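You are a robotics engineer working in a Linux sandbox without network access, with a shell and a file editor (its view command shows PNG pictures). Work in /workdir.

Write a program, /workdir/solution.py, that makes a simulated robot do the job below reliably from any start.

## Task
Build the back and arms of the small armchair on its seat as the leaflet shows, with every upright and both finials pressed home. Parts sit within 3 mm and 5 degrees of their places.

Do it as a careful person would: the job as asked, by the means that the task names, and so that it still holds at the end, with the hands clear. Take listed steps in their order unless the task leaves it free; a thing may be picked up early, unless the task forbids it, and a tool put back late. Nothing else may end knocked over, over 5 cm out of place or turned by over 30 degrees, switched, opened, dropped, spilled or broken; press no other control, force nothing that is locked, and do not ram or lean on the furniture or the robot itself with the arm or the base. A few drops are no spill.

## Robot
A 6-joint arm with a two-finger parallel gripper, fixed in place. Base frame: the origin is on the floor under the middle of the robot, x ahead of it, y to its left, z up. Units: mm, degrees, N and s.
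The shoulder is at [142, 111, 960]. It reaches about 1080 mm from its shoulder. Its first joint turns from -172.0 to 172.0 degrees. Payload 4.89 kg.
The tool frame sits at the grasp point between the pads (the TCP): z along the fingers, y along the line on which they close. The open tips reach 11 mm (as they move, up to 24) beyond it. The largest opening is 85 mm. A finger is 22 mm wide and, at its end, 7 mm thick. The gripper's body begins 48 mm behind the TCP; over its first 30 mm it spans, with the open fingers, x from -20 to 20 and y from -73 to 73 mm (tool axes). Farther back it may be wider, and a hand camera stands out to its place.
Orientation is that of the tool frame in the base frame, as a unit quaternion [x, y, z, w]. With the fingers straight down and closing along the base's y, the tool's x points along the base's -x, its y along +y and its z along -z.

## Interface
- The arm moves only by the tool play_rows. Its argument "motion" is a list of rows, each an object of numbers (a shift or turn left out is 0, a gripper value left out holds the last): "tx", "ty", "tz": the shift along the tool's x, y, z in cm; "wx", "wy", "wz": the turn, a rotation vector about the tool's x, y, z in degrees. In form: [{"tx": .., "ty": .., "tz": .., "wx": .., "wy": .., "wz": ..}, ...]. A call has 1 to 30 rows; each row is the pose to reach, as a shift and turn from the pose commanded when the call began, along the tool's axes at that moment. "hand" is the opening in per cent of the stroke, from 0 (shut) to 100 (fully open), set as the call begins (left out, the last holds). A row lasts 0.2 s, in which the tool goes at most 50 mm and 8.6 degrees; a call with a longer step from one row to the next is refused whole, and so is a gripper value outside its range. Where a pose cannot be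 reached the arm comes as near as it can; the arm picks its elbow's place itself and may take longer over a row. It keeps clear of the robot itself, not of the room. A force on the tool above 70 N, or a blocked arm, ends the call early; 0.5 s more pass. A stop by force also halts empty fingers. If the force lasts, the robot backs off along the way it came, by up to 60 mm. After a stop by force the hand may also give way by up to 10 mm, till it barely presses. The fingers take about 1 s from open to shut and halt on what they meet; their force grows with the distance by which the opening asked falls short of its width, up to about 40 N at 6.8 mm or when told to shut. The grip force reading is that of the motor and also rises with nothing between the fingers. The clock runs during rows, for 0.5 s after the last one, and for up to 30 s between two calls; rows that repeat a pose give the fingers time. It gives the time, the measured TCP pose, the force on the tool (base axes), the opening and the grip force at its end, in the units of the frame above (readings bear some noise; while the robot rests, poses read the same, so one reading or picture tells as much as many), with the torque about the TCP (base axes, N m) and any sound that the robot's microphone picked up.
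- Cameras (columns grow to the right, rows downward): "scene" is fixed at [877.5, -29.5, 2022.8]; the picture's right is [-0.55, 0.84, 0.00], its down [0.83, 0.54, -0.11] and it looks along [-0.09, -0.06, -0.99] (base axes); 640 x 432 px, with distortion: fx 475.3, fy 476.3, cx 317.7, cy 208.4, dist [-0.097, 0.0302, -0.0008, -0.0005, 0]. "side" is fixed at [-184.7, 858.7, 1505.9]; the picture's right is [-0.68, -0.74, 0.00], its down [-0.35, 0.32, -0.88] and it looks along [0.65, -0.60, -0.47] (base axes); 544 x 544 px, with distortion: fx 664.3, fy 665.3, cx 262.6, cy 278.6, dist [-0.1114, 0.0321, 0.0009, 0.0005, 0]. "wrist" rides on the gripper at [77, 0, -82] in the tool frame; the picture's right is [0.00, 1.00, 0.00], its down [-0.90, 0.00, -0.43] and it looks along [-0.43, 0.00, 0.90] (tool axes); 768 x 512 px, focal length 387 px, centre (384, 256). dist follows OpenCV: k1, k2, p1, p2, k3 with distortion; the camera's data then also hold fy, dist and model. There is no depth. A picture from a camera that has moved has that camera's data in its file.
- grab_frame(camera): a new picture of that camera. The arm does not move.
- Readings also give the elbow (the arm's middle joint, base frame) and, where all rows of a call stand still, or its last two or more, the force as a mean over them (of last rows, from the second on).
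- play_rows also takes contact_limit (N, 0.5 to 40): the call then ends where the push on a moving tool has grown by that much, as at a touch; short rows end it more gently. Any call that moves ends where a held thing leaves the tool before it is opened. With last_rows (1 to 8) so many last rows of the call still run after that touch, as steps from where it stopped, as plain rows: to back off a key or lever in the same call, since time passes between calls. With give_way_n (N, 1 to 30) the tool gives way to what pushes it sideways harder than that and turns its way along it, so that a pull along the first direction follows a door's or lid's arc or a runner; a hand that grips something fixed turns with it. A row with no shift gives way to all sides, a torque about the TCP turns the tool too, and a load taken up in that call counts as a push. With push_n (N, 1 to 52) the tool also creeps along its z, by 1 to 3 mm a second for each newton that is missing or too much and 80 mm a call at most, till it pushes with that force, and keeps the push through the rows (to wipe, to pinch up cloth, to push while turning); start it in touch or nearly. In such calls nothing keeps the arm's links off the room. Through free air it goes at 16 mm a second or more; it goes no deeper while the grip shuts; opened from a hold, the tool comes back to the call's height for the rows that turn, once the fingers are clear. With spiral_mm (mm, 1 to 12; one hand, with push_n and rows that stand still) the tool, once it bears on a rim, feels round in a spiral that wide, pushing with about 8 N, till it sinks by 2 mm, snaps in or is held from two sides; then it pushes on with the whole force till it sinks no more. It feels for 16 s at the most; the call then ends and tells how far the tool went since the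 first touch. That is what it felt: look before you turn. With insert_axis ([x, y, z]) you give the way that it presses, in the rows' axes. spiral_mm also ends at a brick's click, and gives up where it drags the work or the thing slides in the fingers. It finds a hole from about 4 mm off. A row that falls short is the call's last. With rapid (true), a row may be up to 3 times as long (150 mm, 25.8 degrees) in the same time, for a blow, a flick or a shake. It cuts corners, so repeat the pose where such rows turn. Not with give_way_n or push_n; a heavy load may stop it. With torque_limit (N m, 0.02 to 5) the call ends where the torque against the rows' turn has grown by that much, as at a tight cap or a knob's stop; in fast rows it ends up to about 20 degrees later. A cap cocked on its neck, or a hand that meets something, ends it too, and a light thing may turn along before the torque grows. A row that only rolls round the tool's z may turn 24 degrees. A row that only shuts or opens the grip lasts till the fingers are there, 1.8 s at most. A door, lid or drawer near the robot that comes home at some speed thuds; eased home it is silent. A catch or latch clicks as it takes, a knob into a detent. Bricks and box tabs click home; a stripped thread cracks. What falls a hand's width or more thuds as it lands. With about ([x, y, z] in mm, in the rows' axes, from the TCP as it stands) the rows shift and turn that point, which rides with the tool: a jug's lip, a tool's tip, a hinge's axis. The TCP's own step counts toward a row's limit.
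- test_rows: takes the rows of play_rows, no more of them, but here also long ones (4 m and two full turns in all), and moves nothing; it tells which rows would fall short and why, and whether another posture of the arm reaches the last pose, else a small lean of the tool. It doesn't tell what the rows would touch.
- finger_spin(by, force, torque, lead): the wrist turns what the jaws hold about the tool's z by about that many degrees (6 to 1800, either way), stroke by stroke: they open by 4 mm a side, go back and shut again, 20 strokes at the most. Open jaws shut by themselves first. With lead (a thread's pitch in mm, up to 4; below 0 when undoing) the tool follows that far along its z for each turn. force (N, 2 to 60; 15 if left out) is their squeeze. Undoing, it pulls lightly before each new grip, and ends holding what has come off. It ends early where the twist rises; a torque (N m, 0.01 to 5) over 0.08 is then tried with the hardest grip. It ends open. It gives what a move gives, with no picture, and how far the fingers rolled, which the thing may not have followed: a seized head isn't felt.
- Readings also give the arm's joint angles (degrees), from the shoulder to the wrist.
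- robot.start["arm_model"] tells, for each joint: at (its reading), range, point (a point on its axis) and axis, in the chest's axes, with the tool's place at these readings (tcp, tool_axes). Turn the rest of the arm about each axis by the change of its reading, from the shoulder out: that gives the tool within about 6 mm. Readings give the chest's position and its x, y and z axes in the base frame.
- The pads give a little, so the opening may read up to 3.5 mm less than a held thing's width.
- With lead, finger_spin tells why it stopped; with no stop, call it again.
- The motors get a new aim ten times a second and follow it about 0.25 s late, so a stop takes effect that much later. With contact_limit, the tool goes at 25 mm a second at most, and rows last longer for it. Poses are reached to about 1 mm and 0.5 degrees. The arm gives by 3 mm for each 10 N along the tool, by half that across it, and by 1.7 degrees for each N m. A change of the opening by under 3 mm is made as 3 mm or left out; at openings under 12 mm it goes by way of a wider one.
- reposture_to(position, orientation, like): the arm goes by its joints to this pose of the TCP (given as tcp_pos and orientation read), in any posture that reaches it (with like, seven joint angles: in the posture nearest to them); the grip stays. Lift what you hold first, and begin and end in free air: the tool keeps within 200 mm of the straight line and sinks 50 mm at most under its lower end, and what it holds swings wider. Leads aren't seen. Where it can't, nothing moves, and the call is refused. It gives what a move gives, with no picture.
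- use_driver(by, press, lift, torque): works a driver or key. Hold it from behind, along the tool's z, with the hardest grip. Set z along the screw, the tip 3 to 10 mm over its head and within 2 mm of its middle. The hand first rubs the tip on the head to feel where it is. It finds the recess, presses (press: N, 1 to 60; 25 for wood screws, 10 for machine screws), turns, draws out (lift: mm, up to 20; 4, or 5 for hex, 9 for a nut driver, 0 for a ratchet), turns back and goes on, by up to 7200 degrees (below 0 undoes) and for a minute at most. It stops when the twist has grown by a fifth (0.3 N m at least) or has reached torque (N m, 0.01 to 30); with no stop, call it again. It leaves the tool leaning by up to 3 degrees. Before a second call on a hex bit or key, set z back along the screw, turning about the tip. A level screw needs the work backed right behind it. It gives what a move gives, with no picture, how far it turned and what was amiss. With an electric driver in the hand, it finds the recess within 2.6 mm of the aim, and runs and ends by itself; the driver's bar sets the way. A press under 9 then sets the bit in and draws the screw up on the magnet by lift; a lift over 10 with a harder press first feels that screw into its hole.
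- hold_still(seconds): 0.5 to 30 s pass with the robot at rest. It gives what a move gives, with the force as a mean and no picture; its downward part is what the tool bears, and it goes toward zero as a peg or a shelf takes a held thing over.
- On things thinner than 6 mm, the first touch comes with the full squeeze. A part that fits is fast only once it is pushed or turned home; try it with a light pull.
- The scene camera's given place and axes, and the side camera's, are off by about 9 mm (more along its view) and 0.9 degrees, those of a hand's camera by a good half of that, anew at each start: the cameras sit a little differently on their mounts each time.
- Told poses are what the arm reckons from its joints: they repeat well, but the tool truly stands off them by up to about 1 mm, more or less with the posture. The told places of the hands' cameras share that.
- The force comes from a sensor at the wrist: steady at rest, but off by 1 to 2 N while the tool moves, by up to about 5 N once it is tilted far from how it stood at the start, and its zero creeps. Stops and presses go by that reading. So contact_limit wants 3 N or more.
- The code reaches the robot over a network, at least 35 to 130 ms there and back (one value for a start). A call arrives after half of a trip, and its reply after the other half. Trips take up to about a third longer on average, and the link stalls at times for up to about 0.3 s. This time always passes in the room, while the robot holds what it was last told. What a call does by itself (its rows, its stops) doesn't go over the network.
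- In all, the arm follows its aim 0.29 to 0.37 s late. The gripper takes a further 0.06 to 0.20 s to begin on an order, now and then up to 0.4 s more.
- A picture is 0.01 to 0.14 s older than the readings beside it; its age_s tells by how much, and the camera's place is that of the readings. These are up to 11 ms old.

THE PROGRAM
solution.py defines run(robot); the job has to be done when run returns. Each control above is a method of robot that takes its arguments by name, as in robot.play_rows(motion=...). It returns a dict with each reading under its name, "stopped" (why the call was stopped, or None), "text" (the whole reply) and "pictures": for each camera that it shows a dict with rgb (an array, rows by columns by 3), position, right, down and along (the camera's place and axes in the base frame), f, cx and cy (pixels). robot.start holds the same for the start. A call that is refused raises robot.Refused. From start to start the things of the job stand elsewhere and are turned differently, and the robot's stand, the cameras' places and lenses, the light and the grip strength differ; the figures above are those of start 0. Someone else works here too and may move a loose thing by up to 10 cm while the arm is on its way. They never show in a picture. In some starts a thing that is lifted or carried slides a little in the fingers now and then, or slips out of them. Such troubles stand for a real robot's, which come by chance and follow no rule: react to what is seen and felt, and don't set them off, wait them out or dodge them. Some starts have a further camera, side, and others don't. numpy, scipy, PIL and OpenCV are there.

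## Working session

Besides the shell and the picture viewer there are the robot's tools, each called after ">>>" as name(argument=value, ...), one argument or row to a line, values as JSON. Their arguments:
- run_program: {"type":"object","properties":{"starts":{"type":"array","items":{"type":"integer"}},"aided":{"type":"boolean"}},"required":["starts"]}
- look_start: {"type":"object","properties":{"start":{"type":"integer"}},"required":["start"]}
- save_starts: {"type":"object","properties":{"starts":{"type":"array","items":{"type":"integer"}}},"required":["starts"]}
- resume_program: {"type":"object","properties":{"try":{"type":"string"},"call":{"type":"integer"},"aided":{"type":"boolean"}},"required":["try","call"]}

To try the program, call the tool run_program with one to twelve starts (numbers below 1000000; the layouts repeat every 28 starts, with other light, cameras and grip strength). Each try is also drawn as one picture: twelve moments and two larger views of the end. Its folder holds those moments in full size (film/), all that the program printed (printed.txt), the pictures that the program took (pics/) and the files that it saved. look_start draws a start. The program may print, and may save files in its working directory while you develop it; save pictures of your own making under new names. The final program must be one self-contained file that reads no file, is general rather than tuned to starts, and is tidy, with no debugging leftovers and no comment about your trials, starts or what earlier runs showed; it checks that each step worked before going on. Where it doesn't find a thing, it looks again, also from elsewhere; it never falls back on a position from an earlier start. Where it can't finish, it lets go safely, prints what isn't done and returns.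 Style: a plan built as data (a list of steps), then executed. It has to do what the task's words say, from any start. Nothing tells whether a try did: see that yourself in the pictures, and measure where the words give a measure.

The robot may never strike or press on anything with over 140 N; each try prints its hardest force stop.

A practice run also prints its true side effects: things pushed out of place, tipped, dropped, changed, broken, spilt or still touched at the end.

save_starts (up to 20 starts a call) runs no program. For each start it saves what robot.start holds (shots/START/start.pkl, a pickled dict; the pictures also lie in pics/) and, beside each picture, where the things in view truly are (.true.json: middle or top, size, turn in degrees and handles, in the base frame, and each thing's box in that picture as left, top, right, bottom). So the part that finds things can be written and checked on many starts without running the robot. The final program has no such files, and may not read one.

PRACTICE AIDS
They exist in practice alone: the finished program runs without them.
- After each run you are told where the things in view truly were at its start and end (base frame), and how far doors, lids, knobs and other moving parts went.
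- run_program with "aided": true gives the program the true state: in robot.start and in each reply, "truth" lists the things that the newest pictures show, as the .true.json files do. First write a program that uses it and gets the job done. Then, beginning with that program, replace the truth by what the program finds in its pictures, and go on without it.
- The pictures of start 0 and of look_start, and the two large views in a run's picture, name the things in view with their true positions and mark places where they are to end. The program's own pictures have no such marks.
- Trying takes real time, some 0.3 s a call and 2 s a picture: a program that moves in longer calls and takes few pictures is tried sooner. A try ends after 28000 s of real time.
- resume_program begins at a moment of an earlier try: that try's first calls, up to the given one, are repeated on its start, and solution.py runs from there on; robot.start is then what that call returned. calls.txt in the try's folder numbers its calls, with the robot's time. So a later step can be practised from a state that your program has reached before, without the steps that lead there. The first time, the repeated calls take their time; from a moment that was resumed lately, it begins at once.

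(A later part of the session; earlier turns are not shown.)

```bash
cd /workdir; ls; ls dev runs; cat dev/p1_geometry.py
```

```text
dev
pics
runs
shots
solution.py
start0
dev:
ba1.py
base.py
coarse.py
he0.npy
outl.py
p1_geometry.py
p2_vision.py
p3_motion.py
prof.py
t_col.py
t_scene.py

runs:
003_start1
004_start0
005_start0
006_start0
007_start0
008_start0
"""Builds the back and arms of the small armchair on its seat, in the leaflet's order.

The fixed camera finds things roughly; the wrist camera, calibrated on the seat's holes, finds them
exactly, both where they lie and in the fingers. Units: mm, degrees, N. Poses are 4x4 matrices.
"""
from dataclasses import dataclass, field

import cv2
import numpy as np
from scipy.ndimage import gaussian_filter1d, map_coordinates
from scipy.optimize import least_squares
from scipy.spatial.transform import Rotation


class Trouble(Exception):
    """A step did not work out."""


# ---------------------------------------------------------------- frames

UP = np.array([0.0, 0.0, 1.0])
FINGERS_DOWN = np.diag([-1.0, 1.0, -1.0, 1.0])
inverse = np.linalg.inv
norm = np.linalg.norm


def frame(x=0.0, y=0.0, z=0.0, yaw=0.0, lean=0.0, roll=0.0):
    """A pose; a positive lean swings its downward axis toward its heading."""
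    pose = np.eye(4)
    pose[:3, :3] = Rotation.from_euler("ZYX", [yaw, -lean, roll], degrees=True).as_matrix()
    pose[:3, 3] = x, y, z
    return pose


def coordinates(pose):
    """The arguments of frame() that give this pose."""
    yaw, pitch, roll = Rotation.from_matrix(pose[:3, :3]).as_euler("ZYX", degrees=True)
    return np.array([*pose[:3, 3], yaw, -pitch, roll])


def nudge(step):
    """The pose of a shift and a rotation vector."""
    pose = np.eye(4)
    pose[:3, :3] = Rotation.from_rotvec(step[3:], degrees=True).as_matrix()
    pose[:3, 3] = step[:3]
    return pose


def difference(a, b):
    """The shift and rotation vector that lead from pose a to pose b, in a's axes."""
    step = inverse(a) @ b
    return np.r_[step[:3, 3], Rotation.from_matrix(step[:3, :3]).as_rotvec(degrees=True)]


def moved(pose, points):
    return np.asarray(points, float) @ pose[:3, :3].T + pose[:3, 3]


def raised(pose, height):
    return frame(z=height) @ pose


def unit(vectors):
    return vectors / norm(vectors, axis=-1, keepdims=True)


def wrapped(angle):
    return (angle + 180) % 360 - 180


def arc(x, y, radius, first=0, last=360, count=12):
    angles = np.radians(np.linspace(first, last, count, endpoint=last - first < 360))
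    return np.c_[x + radius * np.cos(angles), y + radius * np.sin(angles)]


def at_height(outline, z):
    return np.c_[outline, np.broadcast_to(z, len(outline))]


def mirrored(half):
    return np.vstack([half, half[::-1] * [1, -1]])


def rectangle(x, y, length, width):
    return np.array([[1, 1], [-1, 1], [-1, -1], [1, -1]]) * [length / 2, width / 2] + [x, y]


# ---------------------------------------------------------------- the kit

class Board:
    """A flat part: an anticlockwise outline, raised from z = 0 to its height."""

    def __init__(self, name, outline, height, convex_pieces=None):
        self.name, self.outline, self.height = name, outline, height
        self.pieces = [self.solid(piece, height) for piece in convex_pieces or [outline]]
        sides = np.roll(outline, -1, axis=0) - outline
        lengths = norm(sides, axis=1)
        marks = np.arange(1.0, lengths.sum(), 3.0)
        index = np.searchsorted(np.cumsum(lengths), marks)
        back = (np.cumsum(lengths)[index] - marks)[:, None]
        along = unit(sides[index])
        self.rim = outline[index] + sides[index] - back * along
        self.outward = at_height(along[:, ::-1] * [1, -1], 0)

    @staticmethod
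    def solid(outline, height):
        return np.vstack([at_height(outline, 0), at_height(outline, height)])

    def silhouette(self, eye):
        """Points on the contour as seen from the eye, and their outward directions."""
        side_shows = np.sum((eye[:2] - self.rim) * self.outward[:, :2], axis=1) > 0
        return at_height(self.rim, np.where(side_shows, 0, self.height)), self.outward


class Turning:
    """A turned part: (height, radius) pairs from its foot up, and the height it is held at."""

    def __init__(self, name, profile, held_at):
        self.name, self.held_at = name, held_at
        self.profile = np.array(profile, float)
        self.height = self.profile[-1, 0]
        rings = [at_height(arc(0, 0, radius), z) for z, radius in profile]
        self.pieces = [np.vstack(pair) for pair in zip(rings, rings[1:])]

    def radius(self, z):
        return np.interp(z, *self.profile.T)

    def silhouette(self, eye):
        """Points on the contour as seen from the eye, and their outward directions."""
        levels = np.r_[np.arange(0, 8, 0.5), np.arange(8, self.height, 2.0), self.profile[:, 0]]
        levels = np.unique(levels)
        circle = arc(0, 0, 1, count=72)
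        skin = np.vstack([at_height(circle * self.radius(z), z) for z in levels])
        depth = unit(-eye * [1, 1, 0])
        side = np.cross(depth, UP)
        marks = np.arange(4, self.height - 3, min(2.0, self.height / 30))
        marks = marks[np.abs(self.radius(marks + 2) - self.radius(marks - 2)) < 1.5]
        points = [np.outer(sign * self.radius(marks), side) + np.outer(marks, UP) for sign in (-1, 1)]
        outward = [np.tile(sign * side, (len(marks), 1)) for sign in (-1, 1)]
        for end, sign in ((0, -1), (self.height, 1)):
            sight = unit(end * UP - eye)
            beyond = sign * unit(UP - sight * sight[2])
            near = skin[np.abs(skin[:, 2] - end) < 15]
            seen = (near - eye) / ((near - eye) @ sight)[:, None]
            fan = arc(0, 0, 1, -60, 60, 13) @ [beyond, side]
            points.append(near[np.argmax(seen @ fan.T, axis=0)])
            outward.append(fan)
        return np.vstack(points), np.vstack(outward)


def bow(y):
    """How far the chair's back curves out behind the line of its posts."""
    return 26 * (1 - (y / 120) ** 2)


def bowed(y, offset):
    return np.c_[bow(y) + offset, y]


def rail_outline(y):
    return np.vstack([bowed(y, 10.3), bowed(y, -10.3)[::-1]])


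LONG_SPINDLE = Turning("long spindle", [(0, 2.5), (2, 4), (16, 4), (16.1, 6), (45, 7.4), (75, 7.5),
                                        (205, 4), (226, 4), (230, 2)], 100)
BACK_POST = Turning("back post", [(0, 4.5), (2, 6), (16, 6), (16.1, 9), (28, 10), (55, 13), (90, 11),
                                  (104, 9.5), (110, 12), (121, 12), (121.1, 8), (182, 8), (212, 6),
                                  (269, 6), (271, 5)], 140)
SHORT_SPINDLE = Turning("short spindle", [(0, 2.5), (2, 4), (16, 4), (16.1, 6), (55, 7.5), (121, 6),
                                          (121.1, 4), (128, 4), (132, 2)], 100)
ARM_STUMP = Turning("arm stump", [(0, 3.5), (2, 5), (16, 5), (16.1, 8), (52, 11), (103, 8), (121, 9),
                                  (121.1, 5), (128, 5), (132, 3)], 100)
FINIAL = Turning("ball finial", [(0, 9), (4, 9.5), (6.5, 8.5), (10, 11.8), (16.5, 13.4), (23, 11.8),
                                 (28, 7), (30, 1)], 17)
CHAIR_ARM = Board("chair arm", mirrored(np.vstack([arc(0.2, 0.1, 16.4, 0, 89), arc(-175, 0.5, 20, 89, 180)])), 18)
RAIL_STATIONS = np.linspace(-141.5, 141.5, 25)
CREST_RAIL = Board("crest rail", rail_outline(RAIL_STATIONS), 42,
                   [rail_outline(RAIL_STATIONS[i:i + 3]) for i in range(0, 24, 2)])
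TALL_RACK = Board("tall rack", rectangle(0, 0, 220, 110), 36)
SHORT_RACK = Board("short rack", rectangle(0, 0, 170, 110), 36)
SEAT = Board("seat", mirrored(np.vstack([bowed(np.linspace(0.1, 120, 9), 26), arc(-2, 120, 29, 25, 90),
                                         arc(-174, 119, 30, 90, 180)])), 22)
SEAT.pieces += [Board.solid(cleat * [1, sign], 14) for sign in (-1, 1) for cleat in (
    rectangle(-26, 158, 44, 18), rectangle(-133, 158, 44, 18), rectangle(59, 43, 18, 44), rectangle(-213, 43, 18, 44))]

# What each rack holds, as (shape, x, y, z) in the rack's frame.
STOCK = {
    TALL_RACK: [(LONG_SPINDLE, -84, 0, 8)] + [(shape, x, y, 8) for shape, x in (
        (LONG_SPINDLE, -28), (LONG_SPINDLE, 28), (BACK_POST, 84)) for y in (-28, 28)],
    SHORT_RACK: [(shape, x, y, z) for shape, x, z in (
        (FINIAL, -56, 36), (SHORT_SPINDLE, 0, 8), (ARM_STUMP, 56, 8)) for y in (-28, 28)],
}

# The seat's frame lies on the table midway between the posts, x toward the back.
HOLE_DEPTH = 16
FOOT = SEAT.height - HOLE_DEPTH
SIDES = (-120, 120)
SPINDLE_ROW = (-76, -38, 0, 38, 76)
SEAT_HOLES = np.array([(bow(y), y, 5) for y in SPINDLE_ROW]
                      + [(x, y, radius) for x, radius in ((0, 7), (-83, 5), (-166, 6)) for y in SIDES])
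TABLE_HEIGHT = 740


@dataclass(eq=False)
class Thing:
    """Something on the table; its pose is relative to its carrier, if it has one."""
    shape: object
    pose: np.ndarray
    carrier: object = None
    load: list = field(default_factory=list)

    @property
    def place(self):
        return self.pose if self.carrier is None else self.carrier.place @ self.pose

    def put(self, pose, carrier=None):
        if self.carrier is not None:
            self.carrier.load.remove(self)
        self.pose, self.carrier = pose, carrier
        if carrier is not None:
            carrier.load.append(self)

    def pieces(self):
        """Its convex pieces and those of its load, in its own frame."""
        return self.shape.pieces + [moved(part.pose, piece) for part in self.load for piece in part.pieces()]


def stocked_rack(shape):
    rack = Thing(shape, np.eye(4))
    for part, x, y, z in STOCK[shape]:
        Thing(part, np.eye(4)).put(frame(x, y, z), rack)
    return rack
```

```bash
cd /workdir; cat dev/p2_vision.py
```

```text
# ---------------------------------------------------------------- seeing

TABLE_AREA = (480, -900, 1220, 760)
FINGER_ROW = 288


class View:
    """A picture with its camera; rows from `last_row` on are hidden by the fingers."""

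    def __init__(self, picture, last_row=None):
        self.told = np.eye(4)
        axes = np.array([picture["right"], picture["down"], picture["along"]], float).T
        self.told[:3, :3] = Rotation.from_matrix(axes).as_matrix()
        self.told[:3, 3] = picture["position"]
        self.pose = self.told
        self.focus = np.array([picture["f"], picture.get("fy", picture["f"])])
        self.centre = np.array([picture["cx"], picture["cy"]])
        self.distortion = picture.get("dist", np.zeros(5))
        self.rgb = np.asarray(picture["rgb"], np.float32)
        self.size = np.array([self.rgb.shape[1], last_row or self.rgb.shape[0]])

    @property
    def eye(self):
        return self.pose[:3, 3]

    def project(self, points):
        local = (np.asarray(points) - self.eye) @ self.pose[:3, :3]
        x, y = np.moveaxis(local[..., :2] / np.maximum(local[..., 2:], 1), -1, 0)
        k1, k2, p1, p2, k3 = self.distortion
        r2 = np.minimum(x * x + y * y, 2)
        gain = 1 + r2 * (k1 + r2 * (k2 + r2 * k3))
        bent = np.stack([x * gain + 2 * p1 * x * y + p2 * (r2 + 2 * x * x),
                         y * gain + 2 * p2 * x * y + p1 * (r2 + 2 * y * y)], axis=-1)
        return bent * self.focus + self.centre

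    def shows(self, pixels, border=2):
        return np.all((pixels > border) & (pixels < self.size - border), axis=-1)

    @staticmethod
    def sample(image, pixels):
        return map_coordinates(image, [pixels[..., 1], pixels[..., 0]], order=1, mode="nearest")

    def redness(self):
        colour = cv2.GaussianBlur(self.rgb, (0, 0), 0.6) + 6
        red, green, blue = np.moveaxis(colour, -1, 0)
        return (red - green) / (red + green), (red - blue) / (red + blue)

    def woodness(self):
        """1 on wood, -1 on the green table."""
        over_green, over_blue = self.redness()
        return np.clip(np.minimum(over_green / 0.03, (over_blue - 0.04) / 0.06), -1, 1)

    def brightness(self):
        return cv2.GaussianBlur(self.rgb[..., 1:].mean(axis=2), (0, 0), 0.5)


class Chart:
    """A grid over a level plane."""

    def __init__(self, area, cell, z=0.0):
        self.corner, self.cell, self.z = np.array(area[:2], float), cell, z
        x, y = np.meshgrid(np.arange(area[0], area[2], cell), np.arange(area[1], area[3], cell))
        self.points = np.stack([x, y, np.full(x.shape, float(z))], axis=-1)
        self.shape = x.shape

    @classmethod
    def around(cls, point, span, cell, z=0.0):
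        half = cell * np.ceil(span / cell)
        return cls((*(point[:2] - half), *(point[:2] + half + cell / 2)), cell, z)

    def lay_out(self, view, image):
        """The image as it falls on the plane, and 0 where the view doesn't reach."""
        pixels = view.project(self.points)
        return (view.sample(image, pixels) * view.shows(pixels, 0)).astype(np.float32)

    def paint(self, image, points, value):
        hull = cv2.convexHull(np.round((points[:, :2] - self.corner) / self.cell * 16).astype(np.int32))
        cv2.fillConvexPoly(image, hull, float(value), shift=4)

    def shadow(self, pieces, pose, eye):
        """The cells that the pieces hide from the eye."""
        mask = np.zeros(self.shape, np.float32)
        for piece in pieces:
            sight = moved(pose, piece) - eye
            self.paint(mask, eye + sight * np.clip((self.z - eye[2]) / np.minimum(sight[:, 2:], -1), 0, 8), 1)
        return mask

    def grown(self, image, margin):
        size = 2 * int(round(margin / self.cell)) + 1
        return cv2.dilate(image, cv2.getStructuringElement(cv2.MORPH_ELLIPSE, (size, size)))

    def best_match(self, image, stencils, allowed=1):
        """The (score, x, y, yaw) at which one of the stencils, keyed by yaw, fits best."""
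        best = (-np.inf, 0, 0, 0)
        for yaw, stencil in stencils:
            scores = cv2.filter2D(image, -1, stencil, borderType=cv2.BORDER_CONSTANT) * allowed
            cell = np.unravel_index(np.argmax(scores), scores.shape)
            best = max(best, (float(scores[cell]), *self.points[cell][:2], float(yaw)))
        return best


def match_shape(chart, wood, pieces, yaws, eye, anchor=None, within=np.inf):
    """Finds pieces on a chart of woodness, as they would look at the anchor or right under the eye.

    Returns the wood that they explain (cm2), its share of their contour, and their pose.
    """
    anchor = eye if anchor is None else anchor
    base = frame(*anchor[:2], chart.z)
    reach = max(norm(piece[:, :2], axis=1).max() for piece in pieces)
    height = max(piece[:, 2].max() for piece in pieces)
    slant = (norm(anchor[:2] - eye[:2]) + reach) * height / max(eye[2] - chart.z - height, 100)
    patch = Chart.around(anchor, reach + slant + 25, chart.cell, chart.z)

    def inside(yaw):
        return patch.shadow(pieces, base @ frame(yaw=yaw), eye)

    def stencil(yaw):
        mask = inside(yaw)
        return mask - 0.5 * (patch.grown(mask, 16) - patch.grown(mask, 4))

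    allowed = norm(chart.points[..., :2] - anchor[:2], axis=-1) < within
    score, x, y, yaw = chart.best_match(wood, ((yaw, stencil(yaw)) for yaw in yaws), allowed)
    return score * chart.cell ** 2 / 100, score / np.abs(stencil(yaw)).sum(), frame(x, y, chart.z, yaw)


def match_holes(view, near, z):
    """The seat's pose to a few mm, by the pattern of its dark holes."""
    chart = Chart.around(near, 330, 2.0, z + SEAT.height)
    light = chart.lay_out(view, view.brightness())
    ground = cv2.medianBlur(np.clip(light, 0, 255).astype(np.uint8), 15).astype(np.float32)
    on_wood = cv2.medianBlur((chart.lay_out(view, view.woodness()) > 0).astype(np.uint8), 15)
    dark = cv2.GaussianBlur(np.clip(1 - light / (ground + 1), 0, 0.6) * on_wood, (0, 0), 1.2)
    patch = Chart.around(np.zeros(2), 215, chart.cell)

    def stencil(yaw):
        mask = np.zeros(patch.shape, np.float32)
        for x, y, _ in moved(frame(yaw=yaw), SEAT_HOLES):
            patch.paint(mask, arc(x, y, 2), 1)
        return mask / mask.sum()

    score, x, y, yaw = chart.best_match(dark, ((yaw, stencil(yaw)) for yaw in range(-180, 180, 2)))
    return frame(x, y, z, yaw) if score > 0.25 else None


def hole_centre(view, light, guess, radius):
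    """The pixel at the middle of a seat hole's rim, or None where it doesn't show clearly."""
    patch = Chart.around(guess, 13, 0.5, guess[2])
    if not view.shows(view.project(patch.points)).all():
        return None
    values = patch.lay_out(view, light)
    ground = np.median(values)
    if values.min() > 0.6 * ground:
        return None
    blurred = cv2.GaussianBlur(np.minimum(values, 0.8 * ground), (0, 0), 5)
    centre = patch.points[np.unravel_index(blurred.argmin(), blurred.shape)].copy()
    spokes = at_height(arc(0, 0, 1, count=48), 0)
    radii = np.arange(radius + 4, radius - 3, -0.1)
    for _ in range(3):
        values = view.sample(light, view.project(centre + spokes[:, None] * radii[:, None]))
        fall = -gaussian_filter1d(values, 2.5, axis=1, order=1)
        past_rim = np.cumsum(values < 0.86 * np.median(values[:, :8]), axis=1) > 0
        steepest = np.argmax(past_rim[:, :-1] & (np.diff(fall, axis=1) <= 0), axis=1)
        rim = (centre + spokes * radii[steepest, None])[steepest > 0, :2]
        if len(rim) < 40:
            return None
        circle = least_squares(lambda c: norm(rim - c[:2], axis=1) - c[2], [*centre[:2], radius],
                               loss="soft_l1", f_scale=0.15)
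        centre[:2] = circle.x[:2]
    clear = np.median(np.abs(circle.fun)) < 0.3 and abs(circle.x[2] - radius) < 0.7
    return view.project(centre) if clear else None


def calibrate(views, seat):
    """Fits the wrist camera's true mounting and the seat's pose to the holes in all views."""
    holes = at_height(SEAT_HOLES[:, :2], SEAT.height)
    sightings = []
    for view in views:
        light = view.brightness()
        for hole, radius in zip(holes, SEAT_HOLES[:, 2]):
            pixel = hole_centre(view, light, moved(seat, hole), radius)
            if pixel is not None:
                sightings.append((view, hole, pixel))
    if len(sightings) < 4 * len(views):
        raise Trouble("the seat's holes don't show clearly")

    def misfit(x):
        pose = seat @ frame(*x[6:])
        for view in views:
            view.pose = view.told @ nudge(x[:6])
        errors = [view.project(moved(pose, hole)) - pixel for view, hole, pixel in sightings]
        return np.r_[np.ravel(errors), x[:3] / 10, x[3:6], (pose[2, 3] - TABLE_HEIGHT) / 2]

    fit = least_squares(misfit, np.zeros(10), loss="soft_l1", f_scale=0.5)
    return nudge(fit.x[:6]), seat @ frame(*fit.x[6:]), np.median(np.abs(misfit(fit.x)))


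def find_edges(view, pixels, normals, span, on_green):
    """How far along each normal the clearest edge lies, and whether there is one."""
    steps = np.arange(-span - 2, span + 2.01, 0.25)
    lines = pixels[:, None] + normals[:, None] * steps[:, None]
    colours = np.stack([view.sample(view.rgb[..., c], lines) for c in range(3)], axis=-1)
    slopes = 4 * gaussian_filter1d(colours, 3, axis=1, order=1)
    strength = slopes[..., 1] - slopes[..., 0] if on_green else norm(slopes, axis=-1) / 2
    peaks = (strength >= np.roll(strength, 1, axis=1)) & (strength > np.roll(strength, -1, axis=1))
    peaks &= np.abs(steps) <= span
    best = np.argmax(peaks * np.sqrt(np.maximum(strength, 0)) * np.exp(-0.5 * (steps / span) ** 2), axis=1)
    rows = np.arange(len(best))
    before, peak, after = (strength[rows, np.clip(best + k, 0, len(steps) - 1)] for k in (-1, 0, 1))
    offsets = steps[best] + 0.125 * (after - before) / np.maximum(2 * peak - before - after, 1e-6)
    return offsets, peaks[rows, best] & (peak > 1.5)


def fit_contour(views, shape, pose, spread, span, on_green=True, pivot=np.eye(4), usable=None):
    """Refines a pose by the shape's contour; returns it and the share of the contour that fits.

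    spread: the expected error of each shift and turn about the pivot; span: the search in pixels.
    """
    spread = np.array(spread, float)
    x = np.zeros(6)

    def posed(x):
        return pose @ pivot @ nudge(x * spread) @ inverse(pivot)

    for search in (span, span, max(span / 2, 2), max(span / 4, 2), 2):
        found, expected = [], 0
        for view in views:
            points, outward = shape.silhouette(moved(inverse(posed(x)), view.eye))
            pixels = view.project(moved(posed(x), points))
            along = np.cross(outward, points - moved(inverse(posed(x)), view.eye))
            tangents = unit(view.project(moved(posed(x), points + 0.1 * unit(along))) - pixels)
            normals = tangents[:, ::-1] * [1, -1]
            away = view.project(moved(posed(x), points + 0.1 * outward)) - pixels
            normals *= np.sign(np.sum(normals * away, axis=1))[:, None]
            keep = view.shows(pixels, 4) & (usable(points) if usable else True)
            expected += keep.sum()
            offsets, clear = find_edges(view, pixels, normals, search, on_green)
            keep &= clear
            found.append((view, points[keep], normals[keep], (pixels + normals * offsets[:, None])[keep]))

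        def misfit(x):
            return np.concatenate([np.sum((view.project(moved(posed(x), points)) - edges) * normals, axis=1)
                                   for view, points, normals, edges in found])

        for _ in range(6):
            errors = misfit(x)
            slopes = np.stack([(misfit(x + 1e-3 * axis) - errors) / 1e-3 for axis in np.eye(6)], axis=1)
            weighted = slopes.T / (1 + (errors / (search / 4)) ** 2) / search
            x = x - np.linalg.solve(weighted @ slopes + np.eye(6), weighted @ errors + x)
    return posed(x), np.sum(np.abs(misfit(x)) < 1.2) / max(expected, 20)
```

```bash
cd /workdir; cat dev/p3_motion.py
```

```text
# ---------------------------------------------------------------- moving

BASE_AXIS = np.array([60.0, 0.0, 960.0])
ARM_LENGTH, WRIST_OFFSET, WRIST_LINK, TOOL_LENGTH = 817.0, 134.0, 99.7, 241.7
CAMERA = np.array([77.0, 0.0, -82.0])
STROKE = 85.0


def posture(pose):
    """The arm at this tool pose: spare reach, first joint, wrist bend, last joint, wrist housings."""
    axis = pose[:3, 2]
    wrist = pose[:3, 3] - TOOL_LENGTH * axis - BASE_AXIS
    swing = np.arctan2(wrist[1], wrist[0]) - np.arcsin(min(WRIST_OFFSET / norm(wrist[:2]), 1))
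    left = np.array([-np.sin(swing), np.cos(swing), 0])
    out = unit(np.cross(axis, left))
    housings = wrist - WRIST_LINK * out - np.outer([0, 0.5, 1], WRIST_OFFSET * left)
    roll = -np.degrees(np.arctan2(-out @ pose[:3, 1], -out @ pose[:3, 0]))
    return (ARM_LENGTH - norm(housings[2]), np.degrees(swing), np.degrees(np.arccos(left @ axis)), roll,
            np.vstack([housings, wrist - WRIST_LINK / 2 * out, wrist]) + BASE_AXIS)


def reachable(pose, spare=8):
    slack, _, bend, roll, _ = posture(pose)
    return spare < slack < 540 and 22 < bend < 158 and abs(roll) < 168


def block(low, high, pitch=9):
    axes = [np.linspace(a, b, int(abs(b - a) // pitch) + 2) for a, b in zip(low, high)]
    return np.stack(np.meshgrid(*axes), axis=-1).reshape(-1, 3)


def tip_reach(gap):
    """How far the finger tips stand out beyond the TCP."""
    return 24 - 13 * (gap / STROKE) ** 2


def hand_points(gap):
    """Points all over the gripper and its camera, in the tool frame."""
    tip, half = tip_reach(gap), gap / 2
    finger = np.vstack([block((-11, half, tip - 38), (11, half + 11, tip)),
                        block((-15, half, tip - 60), (15, half + 28, tip - 38)),
                        block((-19, 0, -98), (19, 66 + gap / 12, tip - 62))])
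    body = np.vstack([at_height(arc(0, 0, 40, count=20), z) for z in range(-95, -250, -12)])
    return np.vstack([finger, finger * [1, -1, 1], body,
                      block((-56, -18, -125), (-32, 18, -76)), block((40, -14, -122), (98, 14, -80))])


class Relief:
    """The height of everything on the table, for keeping the hand clear."""

    def __init__(self, table, things, leaflet):
        self.chart = Chart(TABLE_AREA, 3.0)
        self.table = table
        self.heights = (table + leaflet).astype(np.float32)
        pieces = [moved(thing.place, piece) for thing in things for piece in thing.pieces()]
        for piece in sorted(pieces, key=lambda piece: piece[:, 2].max()):
            self.chart.paint(self.heights, piece, piece[:, 2].max())
        self.widened = {}

    def room(self, points, margin):
        """The least height of the points over anything within the margin around them."""
        if margin not in self.widened:
            self.widened[margin] = self.chart.grown(self.heights, margin)
        cells = np.round((points[:, 1::-1] - self.chart.corner[::-1]) / self.chart.cell).astype(int)
        rows, columns = np.clip(cells, 0, np.array(self.chart.shape) - 1).T
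        return (points[:, 2] - self.widened[margin][rows, columns]).min()

    def allows(self, pose, points, margin, over=None, spare=8):
        """Whether the arm reaches this pose with these points of the tool frame and its wrist clear."""
        return (reachable(pose, spare) and self.room(posture(pose)[4], 70) > 70
                and self.room(moved(pose, points), margin) > (margin if over is None else over))


def hand_coordinates(pose):
    """Coordinates of a tool pose, with the yaw counted the way the last joint can turn to it."""
    values = coordinates(pose @ FINGERS_DOWN)
    _, swing, _, roll, _ = posture(pose)
    values[3] = swing - roll + wrapped(values[3] - swing + roll)
    return values


def between(a, b, step, turn, eased=False):
    """Tool poses on the line between two sets of hand coordinates."""
    count = max(norm(b[:3] - a[:3]) / step, np.abs(b[3:] - a[3:]).sum() / turn)
    count = int(count * (1.6 if eased else 1)) + 1 + eased
    shares = np.arange(1, count + 1) / count
    if eased:
        shares = (1 - np.cos(np.pi * shares)) / 2
    return [frame(*(a + share * (b - a))) @ FINGERS_DOWN for share in shares]


def route(start, goal, relief, points):
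    """Corners of a free way: straight, or else up, drawn in toward the base as need be, and down."""
    a, b = hand_coordinates(start), hand_coordinates(goal)
    known = {}

    def free(first, last, margin):
        key = (*first, *last, margin)
        if key not in known:
            known[key] = all(relief.allows(pose, points, margin, spare=2) for pose in between(first, last, 9, 3))
        return known[key]

    def ways_out(end, height):
        for pull in (0, 60, 120, 200, 280):
            top = end - np.r_[pull * unit(end[:2] - BASE_AXIS[:2]), min(end[2] - height, 0), 0, 0, 0]
            for share in (1, 0.5, 0) if pull else (1,):
                corner = np.r_[end[:2], end[2] + share * (top[2] - end[2]), end[3:]]
                if free(end, corner, 4) and free(corner, top, 4) and free(top, top, 24):
                    yield pull, [corner, top]
                    break

    if free(a, b, 24):
        return [a, b]
    for height in relief.table + np.arange(90, 480, 40):
        pairs = [(pull_a + pull_b, [a, *out, *back[::-1], b])
                 for pull_a, out in ways_out(a, height) for pull_b, back in ways_out(b, height)]
        for _, corners in sorted(pairs, key=lambda pair: pair[0]):
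            if free(corners[2], corners[3], 24):
                return corners
    raise Trouble("there is no free way for the hand")


class Hand:
    """The gripper, moved relative to its measured pose."""

    def __init__(self, robot):
        self.robot, self.reading = robot, robot.start
        self.heard = ""

    @property
    def pose(self):
        pose = frame(*self.reading["tcp_pos"])
        pose[:3, :3] = Rotation.from_quat(self.reading["orientation"]).as_matrix()
        return pose

    @property
    def gap(self):
        return self.reading["finger_gap"]

    @property
    def force(self):
        return np.array(self.reading.get("mean force", self.reading["contact_force"]))

    def play(self, steps, **options):
        """Plays shifts and turns in the tool's axes; returns whether they ran to their end."""
        names = ("tx", "ty", "tz", "wx", "wy", "wz")
        rows = [dict(zip(names, map(float, step / [10, 10, 10, 1, 1, 1]))) for step in np.array(steps)]
        self.reading = self.robot.play_rows(motion=rows, **options)
        self.heard += str(self.reading.get("heard", ""))
        return not self.reading["stopped"]

    def follow(self, poses, **options):
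        for first in range(0, len(poses), 27):
            steps = [difference(self.pose, pose) for pose in poses[first:first + 27]]
            if not self.play(steps + steps[-1:] * 2, **options):
                return False
        return True

    def glide(self, goal, step=40):
        """Moves straight through free air."""
        poses = between(hand_coordinates(self.pose), hand_coordinates(goal), step, 7, eased=True)
        if not self.follow(poses):
            raise Trouble(f"the hand was stopped: {self.reading['stopped']}")
        if norm(self.pose[:3, 3] - goal[:3, 3]) > 12:
            raise Trouble("the hand fell short of its goal")

    def settle(self, goal):
        """Glides to the goal and trims off what error is left."""
        for _ in range(3):
            self.glide(goal, 15)
            error = difference(self.pose, goal)
            if norm(error[:3]) < 0.6 and norm(error[3:]) < 0.25:
                return

    def shift(self, way, step, limit=None):
        """Moves by a vector in base axes; returns False where the push grew by the limit."""
        count = int(norm(way) / step) + 1
        local = np.r_[np.asarray(way) @ self.pose[:3, :3], 0, 0, 0] / count
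        options = {"contact_limit": limit} if limit else {}
        for done in range(0, count, 27):
            steps = [local * (k + 1) for k in range(min(27, count - done))]
            if not self.play(steps + steps[-1:] * 3, **options):
                return False
        return True

    def rest(self):
        self.play(np.zeros((3, 6)))

    def set_gap(self, gap):
        self.play(np.zeros((6, 6)), hand=min(100.0, 100 * gap / STROKE))
```

View /workdir/start0/pics/000_scene.png

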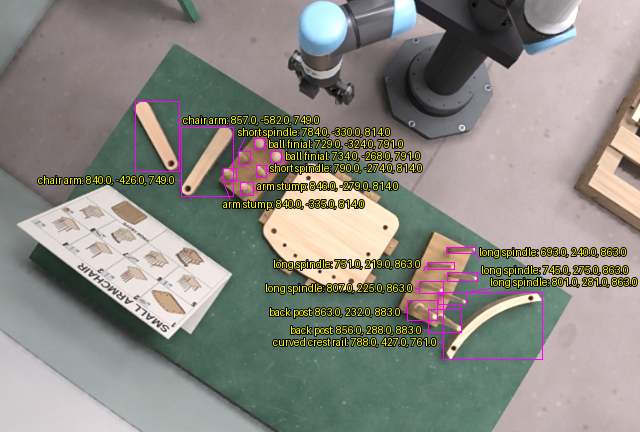

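View /workdir/start0/pics/000_side.png

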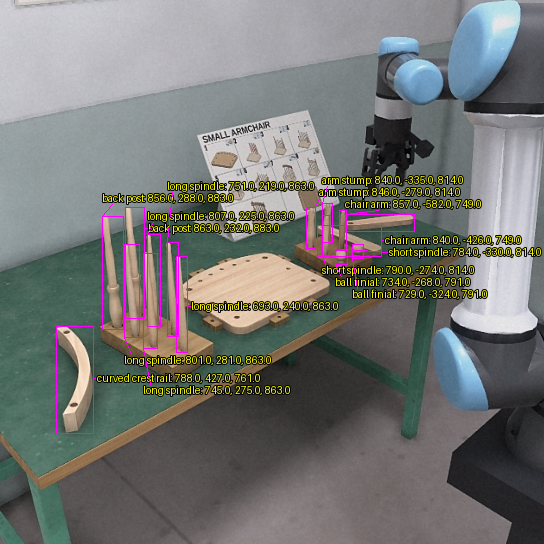

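```bash
cd /workdir; cat dev/t_scene.py; cat dev/t_col.py; ls shots/0 shots/0/pics runs/005_start0 runs/007_start0 runs/003_start1; cat shots/0/pics/*scene*.true.json | head -c 3000
```

```text
import pickle,json,time
exec(open('dev/p1_geometry.py').read()+open('dev/p2_vision.py').read()+open('dev/p3_motion.py').read())
L=pickle.load(open('/workdir/runs/005_start0/log.pkl','rb'))
V=[View(r['pictures']['wrist'],316) for n,r in L]
t=time.time(); seat=match_holes(V[0],np.array([800,-40.]),740); print(coordinates(seat),time.time()-t)
for sub in ([0,1,3,7],[0,1,2,6,4],list(range(14))):
    s=seat
    for v in V: v.pose=v.told
    for k in range(2):
        t=time.time(); m,s,e=calibrate([V[i] for i in sub],s); print(difference(np.eye(4),m).round(2),coordinates(s).round(2),e,time.time()-t)
for v in V: v.pose=v.told@m
z=s[2,3]
for shape,ids,p in [(CHAIR_ARM,[18,19,20],frame(929,-426,z,0)),(CHAIR_ARM,[18,19,20],frame(899,-503,z,62)),(CREST_RAIL,[25,26,27],frame(790,432,z,244)),(TALL_RACK,[21,22,23,24],frame(778,250,z,7)),(SHORT_RACK,[14,15,16,17],frame(787,-302,z,-6))]:
    for i in ids:
        t=time.time(); v=V[i]; g=p@frame(12,-9,0,5); ch=Chart.around(g[:3,3],300,2,z)
        a,sh,q=match_shape(ch,ch.lay_out(v,v.woodness()),shape.pieces,coordinates(g)[3]+np.arange(-12,13,2),v.eye,g[:3,3],50)
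        f,share=fit_contour([v],shape,q,[10,10,0,0,0,5],8)
        print(shape.name,i,round(a),round(sh,2),coordinates(q)[[0,1,3]].round(1),coordinates(f)[[0,1,3]].round(2),round(share,2),round(time.time()-t,1))
import pickle,json,time
exec(open('dev/p1_geometry.py').read()+open('dev/p2_vision.py').read())
np.set_printoptions(suppress=True,linewidth=200)
for i in range(0,28):
    d=pickle.load(open(f'shots/{i}/start.pkl','rb')); v=View(d['pictures']['scene'])
    t=json.load(open(f'shots/{i}/pics/000_scene.true.json'))['things']
    g,b=v.redness(); ch=Chart(TABLE_AREA,3,740); G=ch.lay_out(v,g); B=ch.lay_out(v,b); Lm=ch.lay_out(v,v.brightness())
    tab=G<np.percentile(G,25)+0.03
    ng=(G>np.median(G[tab])/2)
    X,Y=ch.points[...,0],ch.points[...,1]
    lf=ng&(X>1080)&(X<1160)&(Y>-500)&(Y<-330)
    st=np.mean([x['centre'] for x in t if 'short' in x['name']],0)
    rk=ng&(np.hypot(X-st[0],Y-st[1])<35); se=ng&(np.hypot(X-790,Y-st[1]-250)<60)
    print(i,*[f'{n} {np.median(G[m]):.2f} {np.median(B[m]):.2f} {np.median(Lm[m]):.0f} |' for n,m in (('tab',tab),('leaf',lf),('seat',se),('rack',rk))], f'tab95 {np.percentile(G[~ng&(X<1000)&(X>680)&(abs(Y+80)<500)],90):.2f}')
runs/003_start1:
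pics

runs/005_start0:
calls.txt
film
film.png
log.pkl
pics
printed.txt
solution.py

runs/007_start0:
calls.txt
film
film.png
log.pkl
pics
printed.txt
solution.py

shots/0:
pics
start.pkl

shots/0/pics:
000_scene.json
000_scene.png
000_scene.true.json
000_side.json
000_side.png
000_side.true.json
000_wrist.json
000_wrist.png
000_wrist.true.json
{"time_s": 0.0, "things": [{"name": "chair arm", "centre": [840.0, -426.0, 749.0], "size": [41.0, 212.0, 18.0], "yaw": -90.0, "tilt": 0, "foot_top_z": [740.0, 758.0], "box": [181, 127, 233, 196]}, {"name": "chair arm", "centre": [857.0, -582.0, 749.0], "size": [41.0, 212.0, 18.0], "yaw": -28.0, "tilt": 0, "foot_top_z": [740.0, 758.0], "box": [135, 101, 179, 171]}, {"name": "curved crest rail", "centre": [788.0, 427.0, 761.0], "size": [284.0, 57.0, 42.0], "yaw": 154.0, "tilt": 0, "foot_top_z": [740.0, 782.0], "box": [443, 292, 542, 359]}, {"name": "back post", "centre": [856.0, 288.0, 883.0], "size": [26.0, 26.0, 271.0], "yaw": -83.0, "tilt": 0, "foot_top_z": [748.0, 1019.0], "box": [428, 309, 461, 332]}, {"name": "back post", "centre": [863.0, 232.0, 883.0], "size": [26.0, 26.0, 271.0], "yaw": -83.0, "tilt": 0, "foot_top_z": [748.0, 1019.0], "box": [407, 300, 437, 320]}, {"name": "long spindle", "centre": [801.0, 281.0, 863.0], "size": [15.0, 15.0, 230.0], "yaw": -83.0, "tilt": 0, "foot_top_z": [748.0, 978.0], "box": [438, 292, 466, 304]}, {"name": "long spindle", "centre": [807.0, 225.0, 863.0], "size": [15.0, 15.0, 230.0], "yaw": -83.0, "tilt": 0, "foot_top_z": [748.0, 978.0], "box": [419, 281, 443, 293]}, {"name": "long spindle", "centre": [745.0, 275.0, 863.0], "size": [15.0, 15.0, 230.0], "yaw": -83.0, "tilt": 0, "foot_top_z": [748.0, 978.0], "box": [447, 272, 477, 281]}, {"name": "long spindle", "centre": [751.0, 219.0, 863.0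], "size": [15.0, 15.0, 230.0], "yaw": -83.0, "tilt": 0, "foot_top_z": [748.0, 978.0], "box": [427, 262, 454, 269]}, {"name": "long spindle", "centre": [693.0, 240.0, 863.0], "size": [15.0, 15.0, 230.0], "yaw": -83.0, "tilt": 0, "foot_top_z": [748.0, 978.0], "box": [446, 247, 475, 253]}, {"name": "arm stump", "centre": [846.0, -279.0, 814.0], "size": [22.0, 22.0, 132.0], "yaw": -96.0, "tilt": 0, "foot_top_z": [748.0, 880.0], "box": [240, 182, 253, 195]}, {"name": "arm stump", "centre": [840.0, -335.0, 814.0], "size": [22.0, 22.0, 132.0], "yaw": -96.0, "tilt": 0, "foot_top_z": [748.0, 880.0], "box": [223, 168, 236, 181]}, {"name": "short spindle", "centre": [790.0, -274.0, 814.0], "size": [15.0, 15.0, 132.0], "yaw": -96.0, "tilt": 0, "foot_top_z": [748.0, 880.0], "box": [256, 165, 266, 177]}, {"name": "short spindle", "centre": [784.0, -330.0, 814.0], "size": [15.0, 15.0, 132.0], "yaw": -96.0, "tilt": 0, "foot_top_z": [748.0, 880.0], "box": [238, 151, 250, 164]}, {"name": "ball finial", "centre": [734.0, -268.0, 791.0], "size": [27.0, 27.0, 30.0], "yaw": -96.0, "tilt": 0, "foot_top_z": [776.0, 806.0], "box": [270, 151, 281, 162]}, {"name": "ball finial", "centre": [729.0, -324.0, 791.0], "size": [27.0, 27.0, 30.0], "yaw": -96.0, "tilt": 0, "foot_top_z": [776.0, 806.0], "box": [254, 138, 264, 149]}]}
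```

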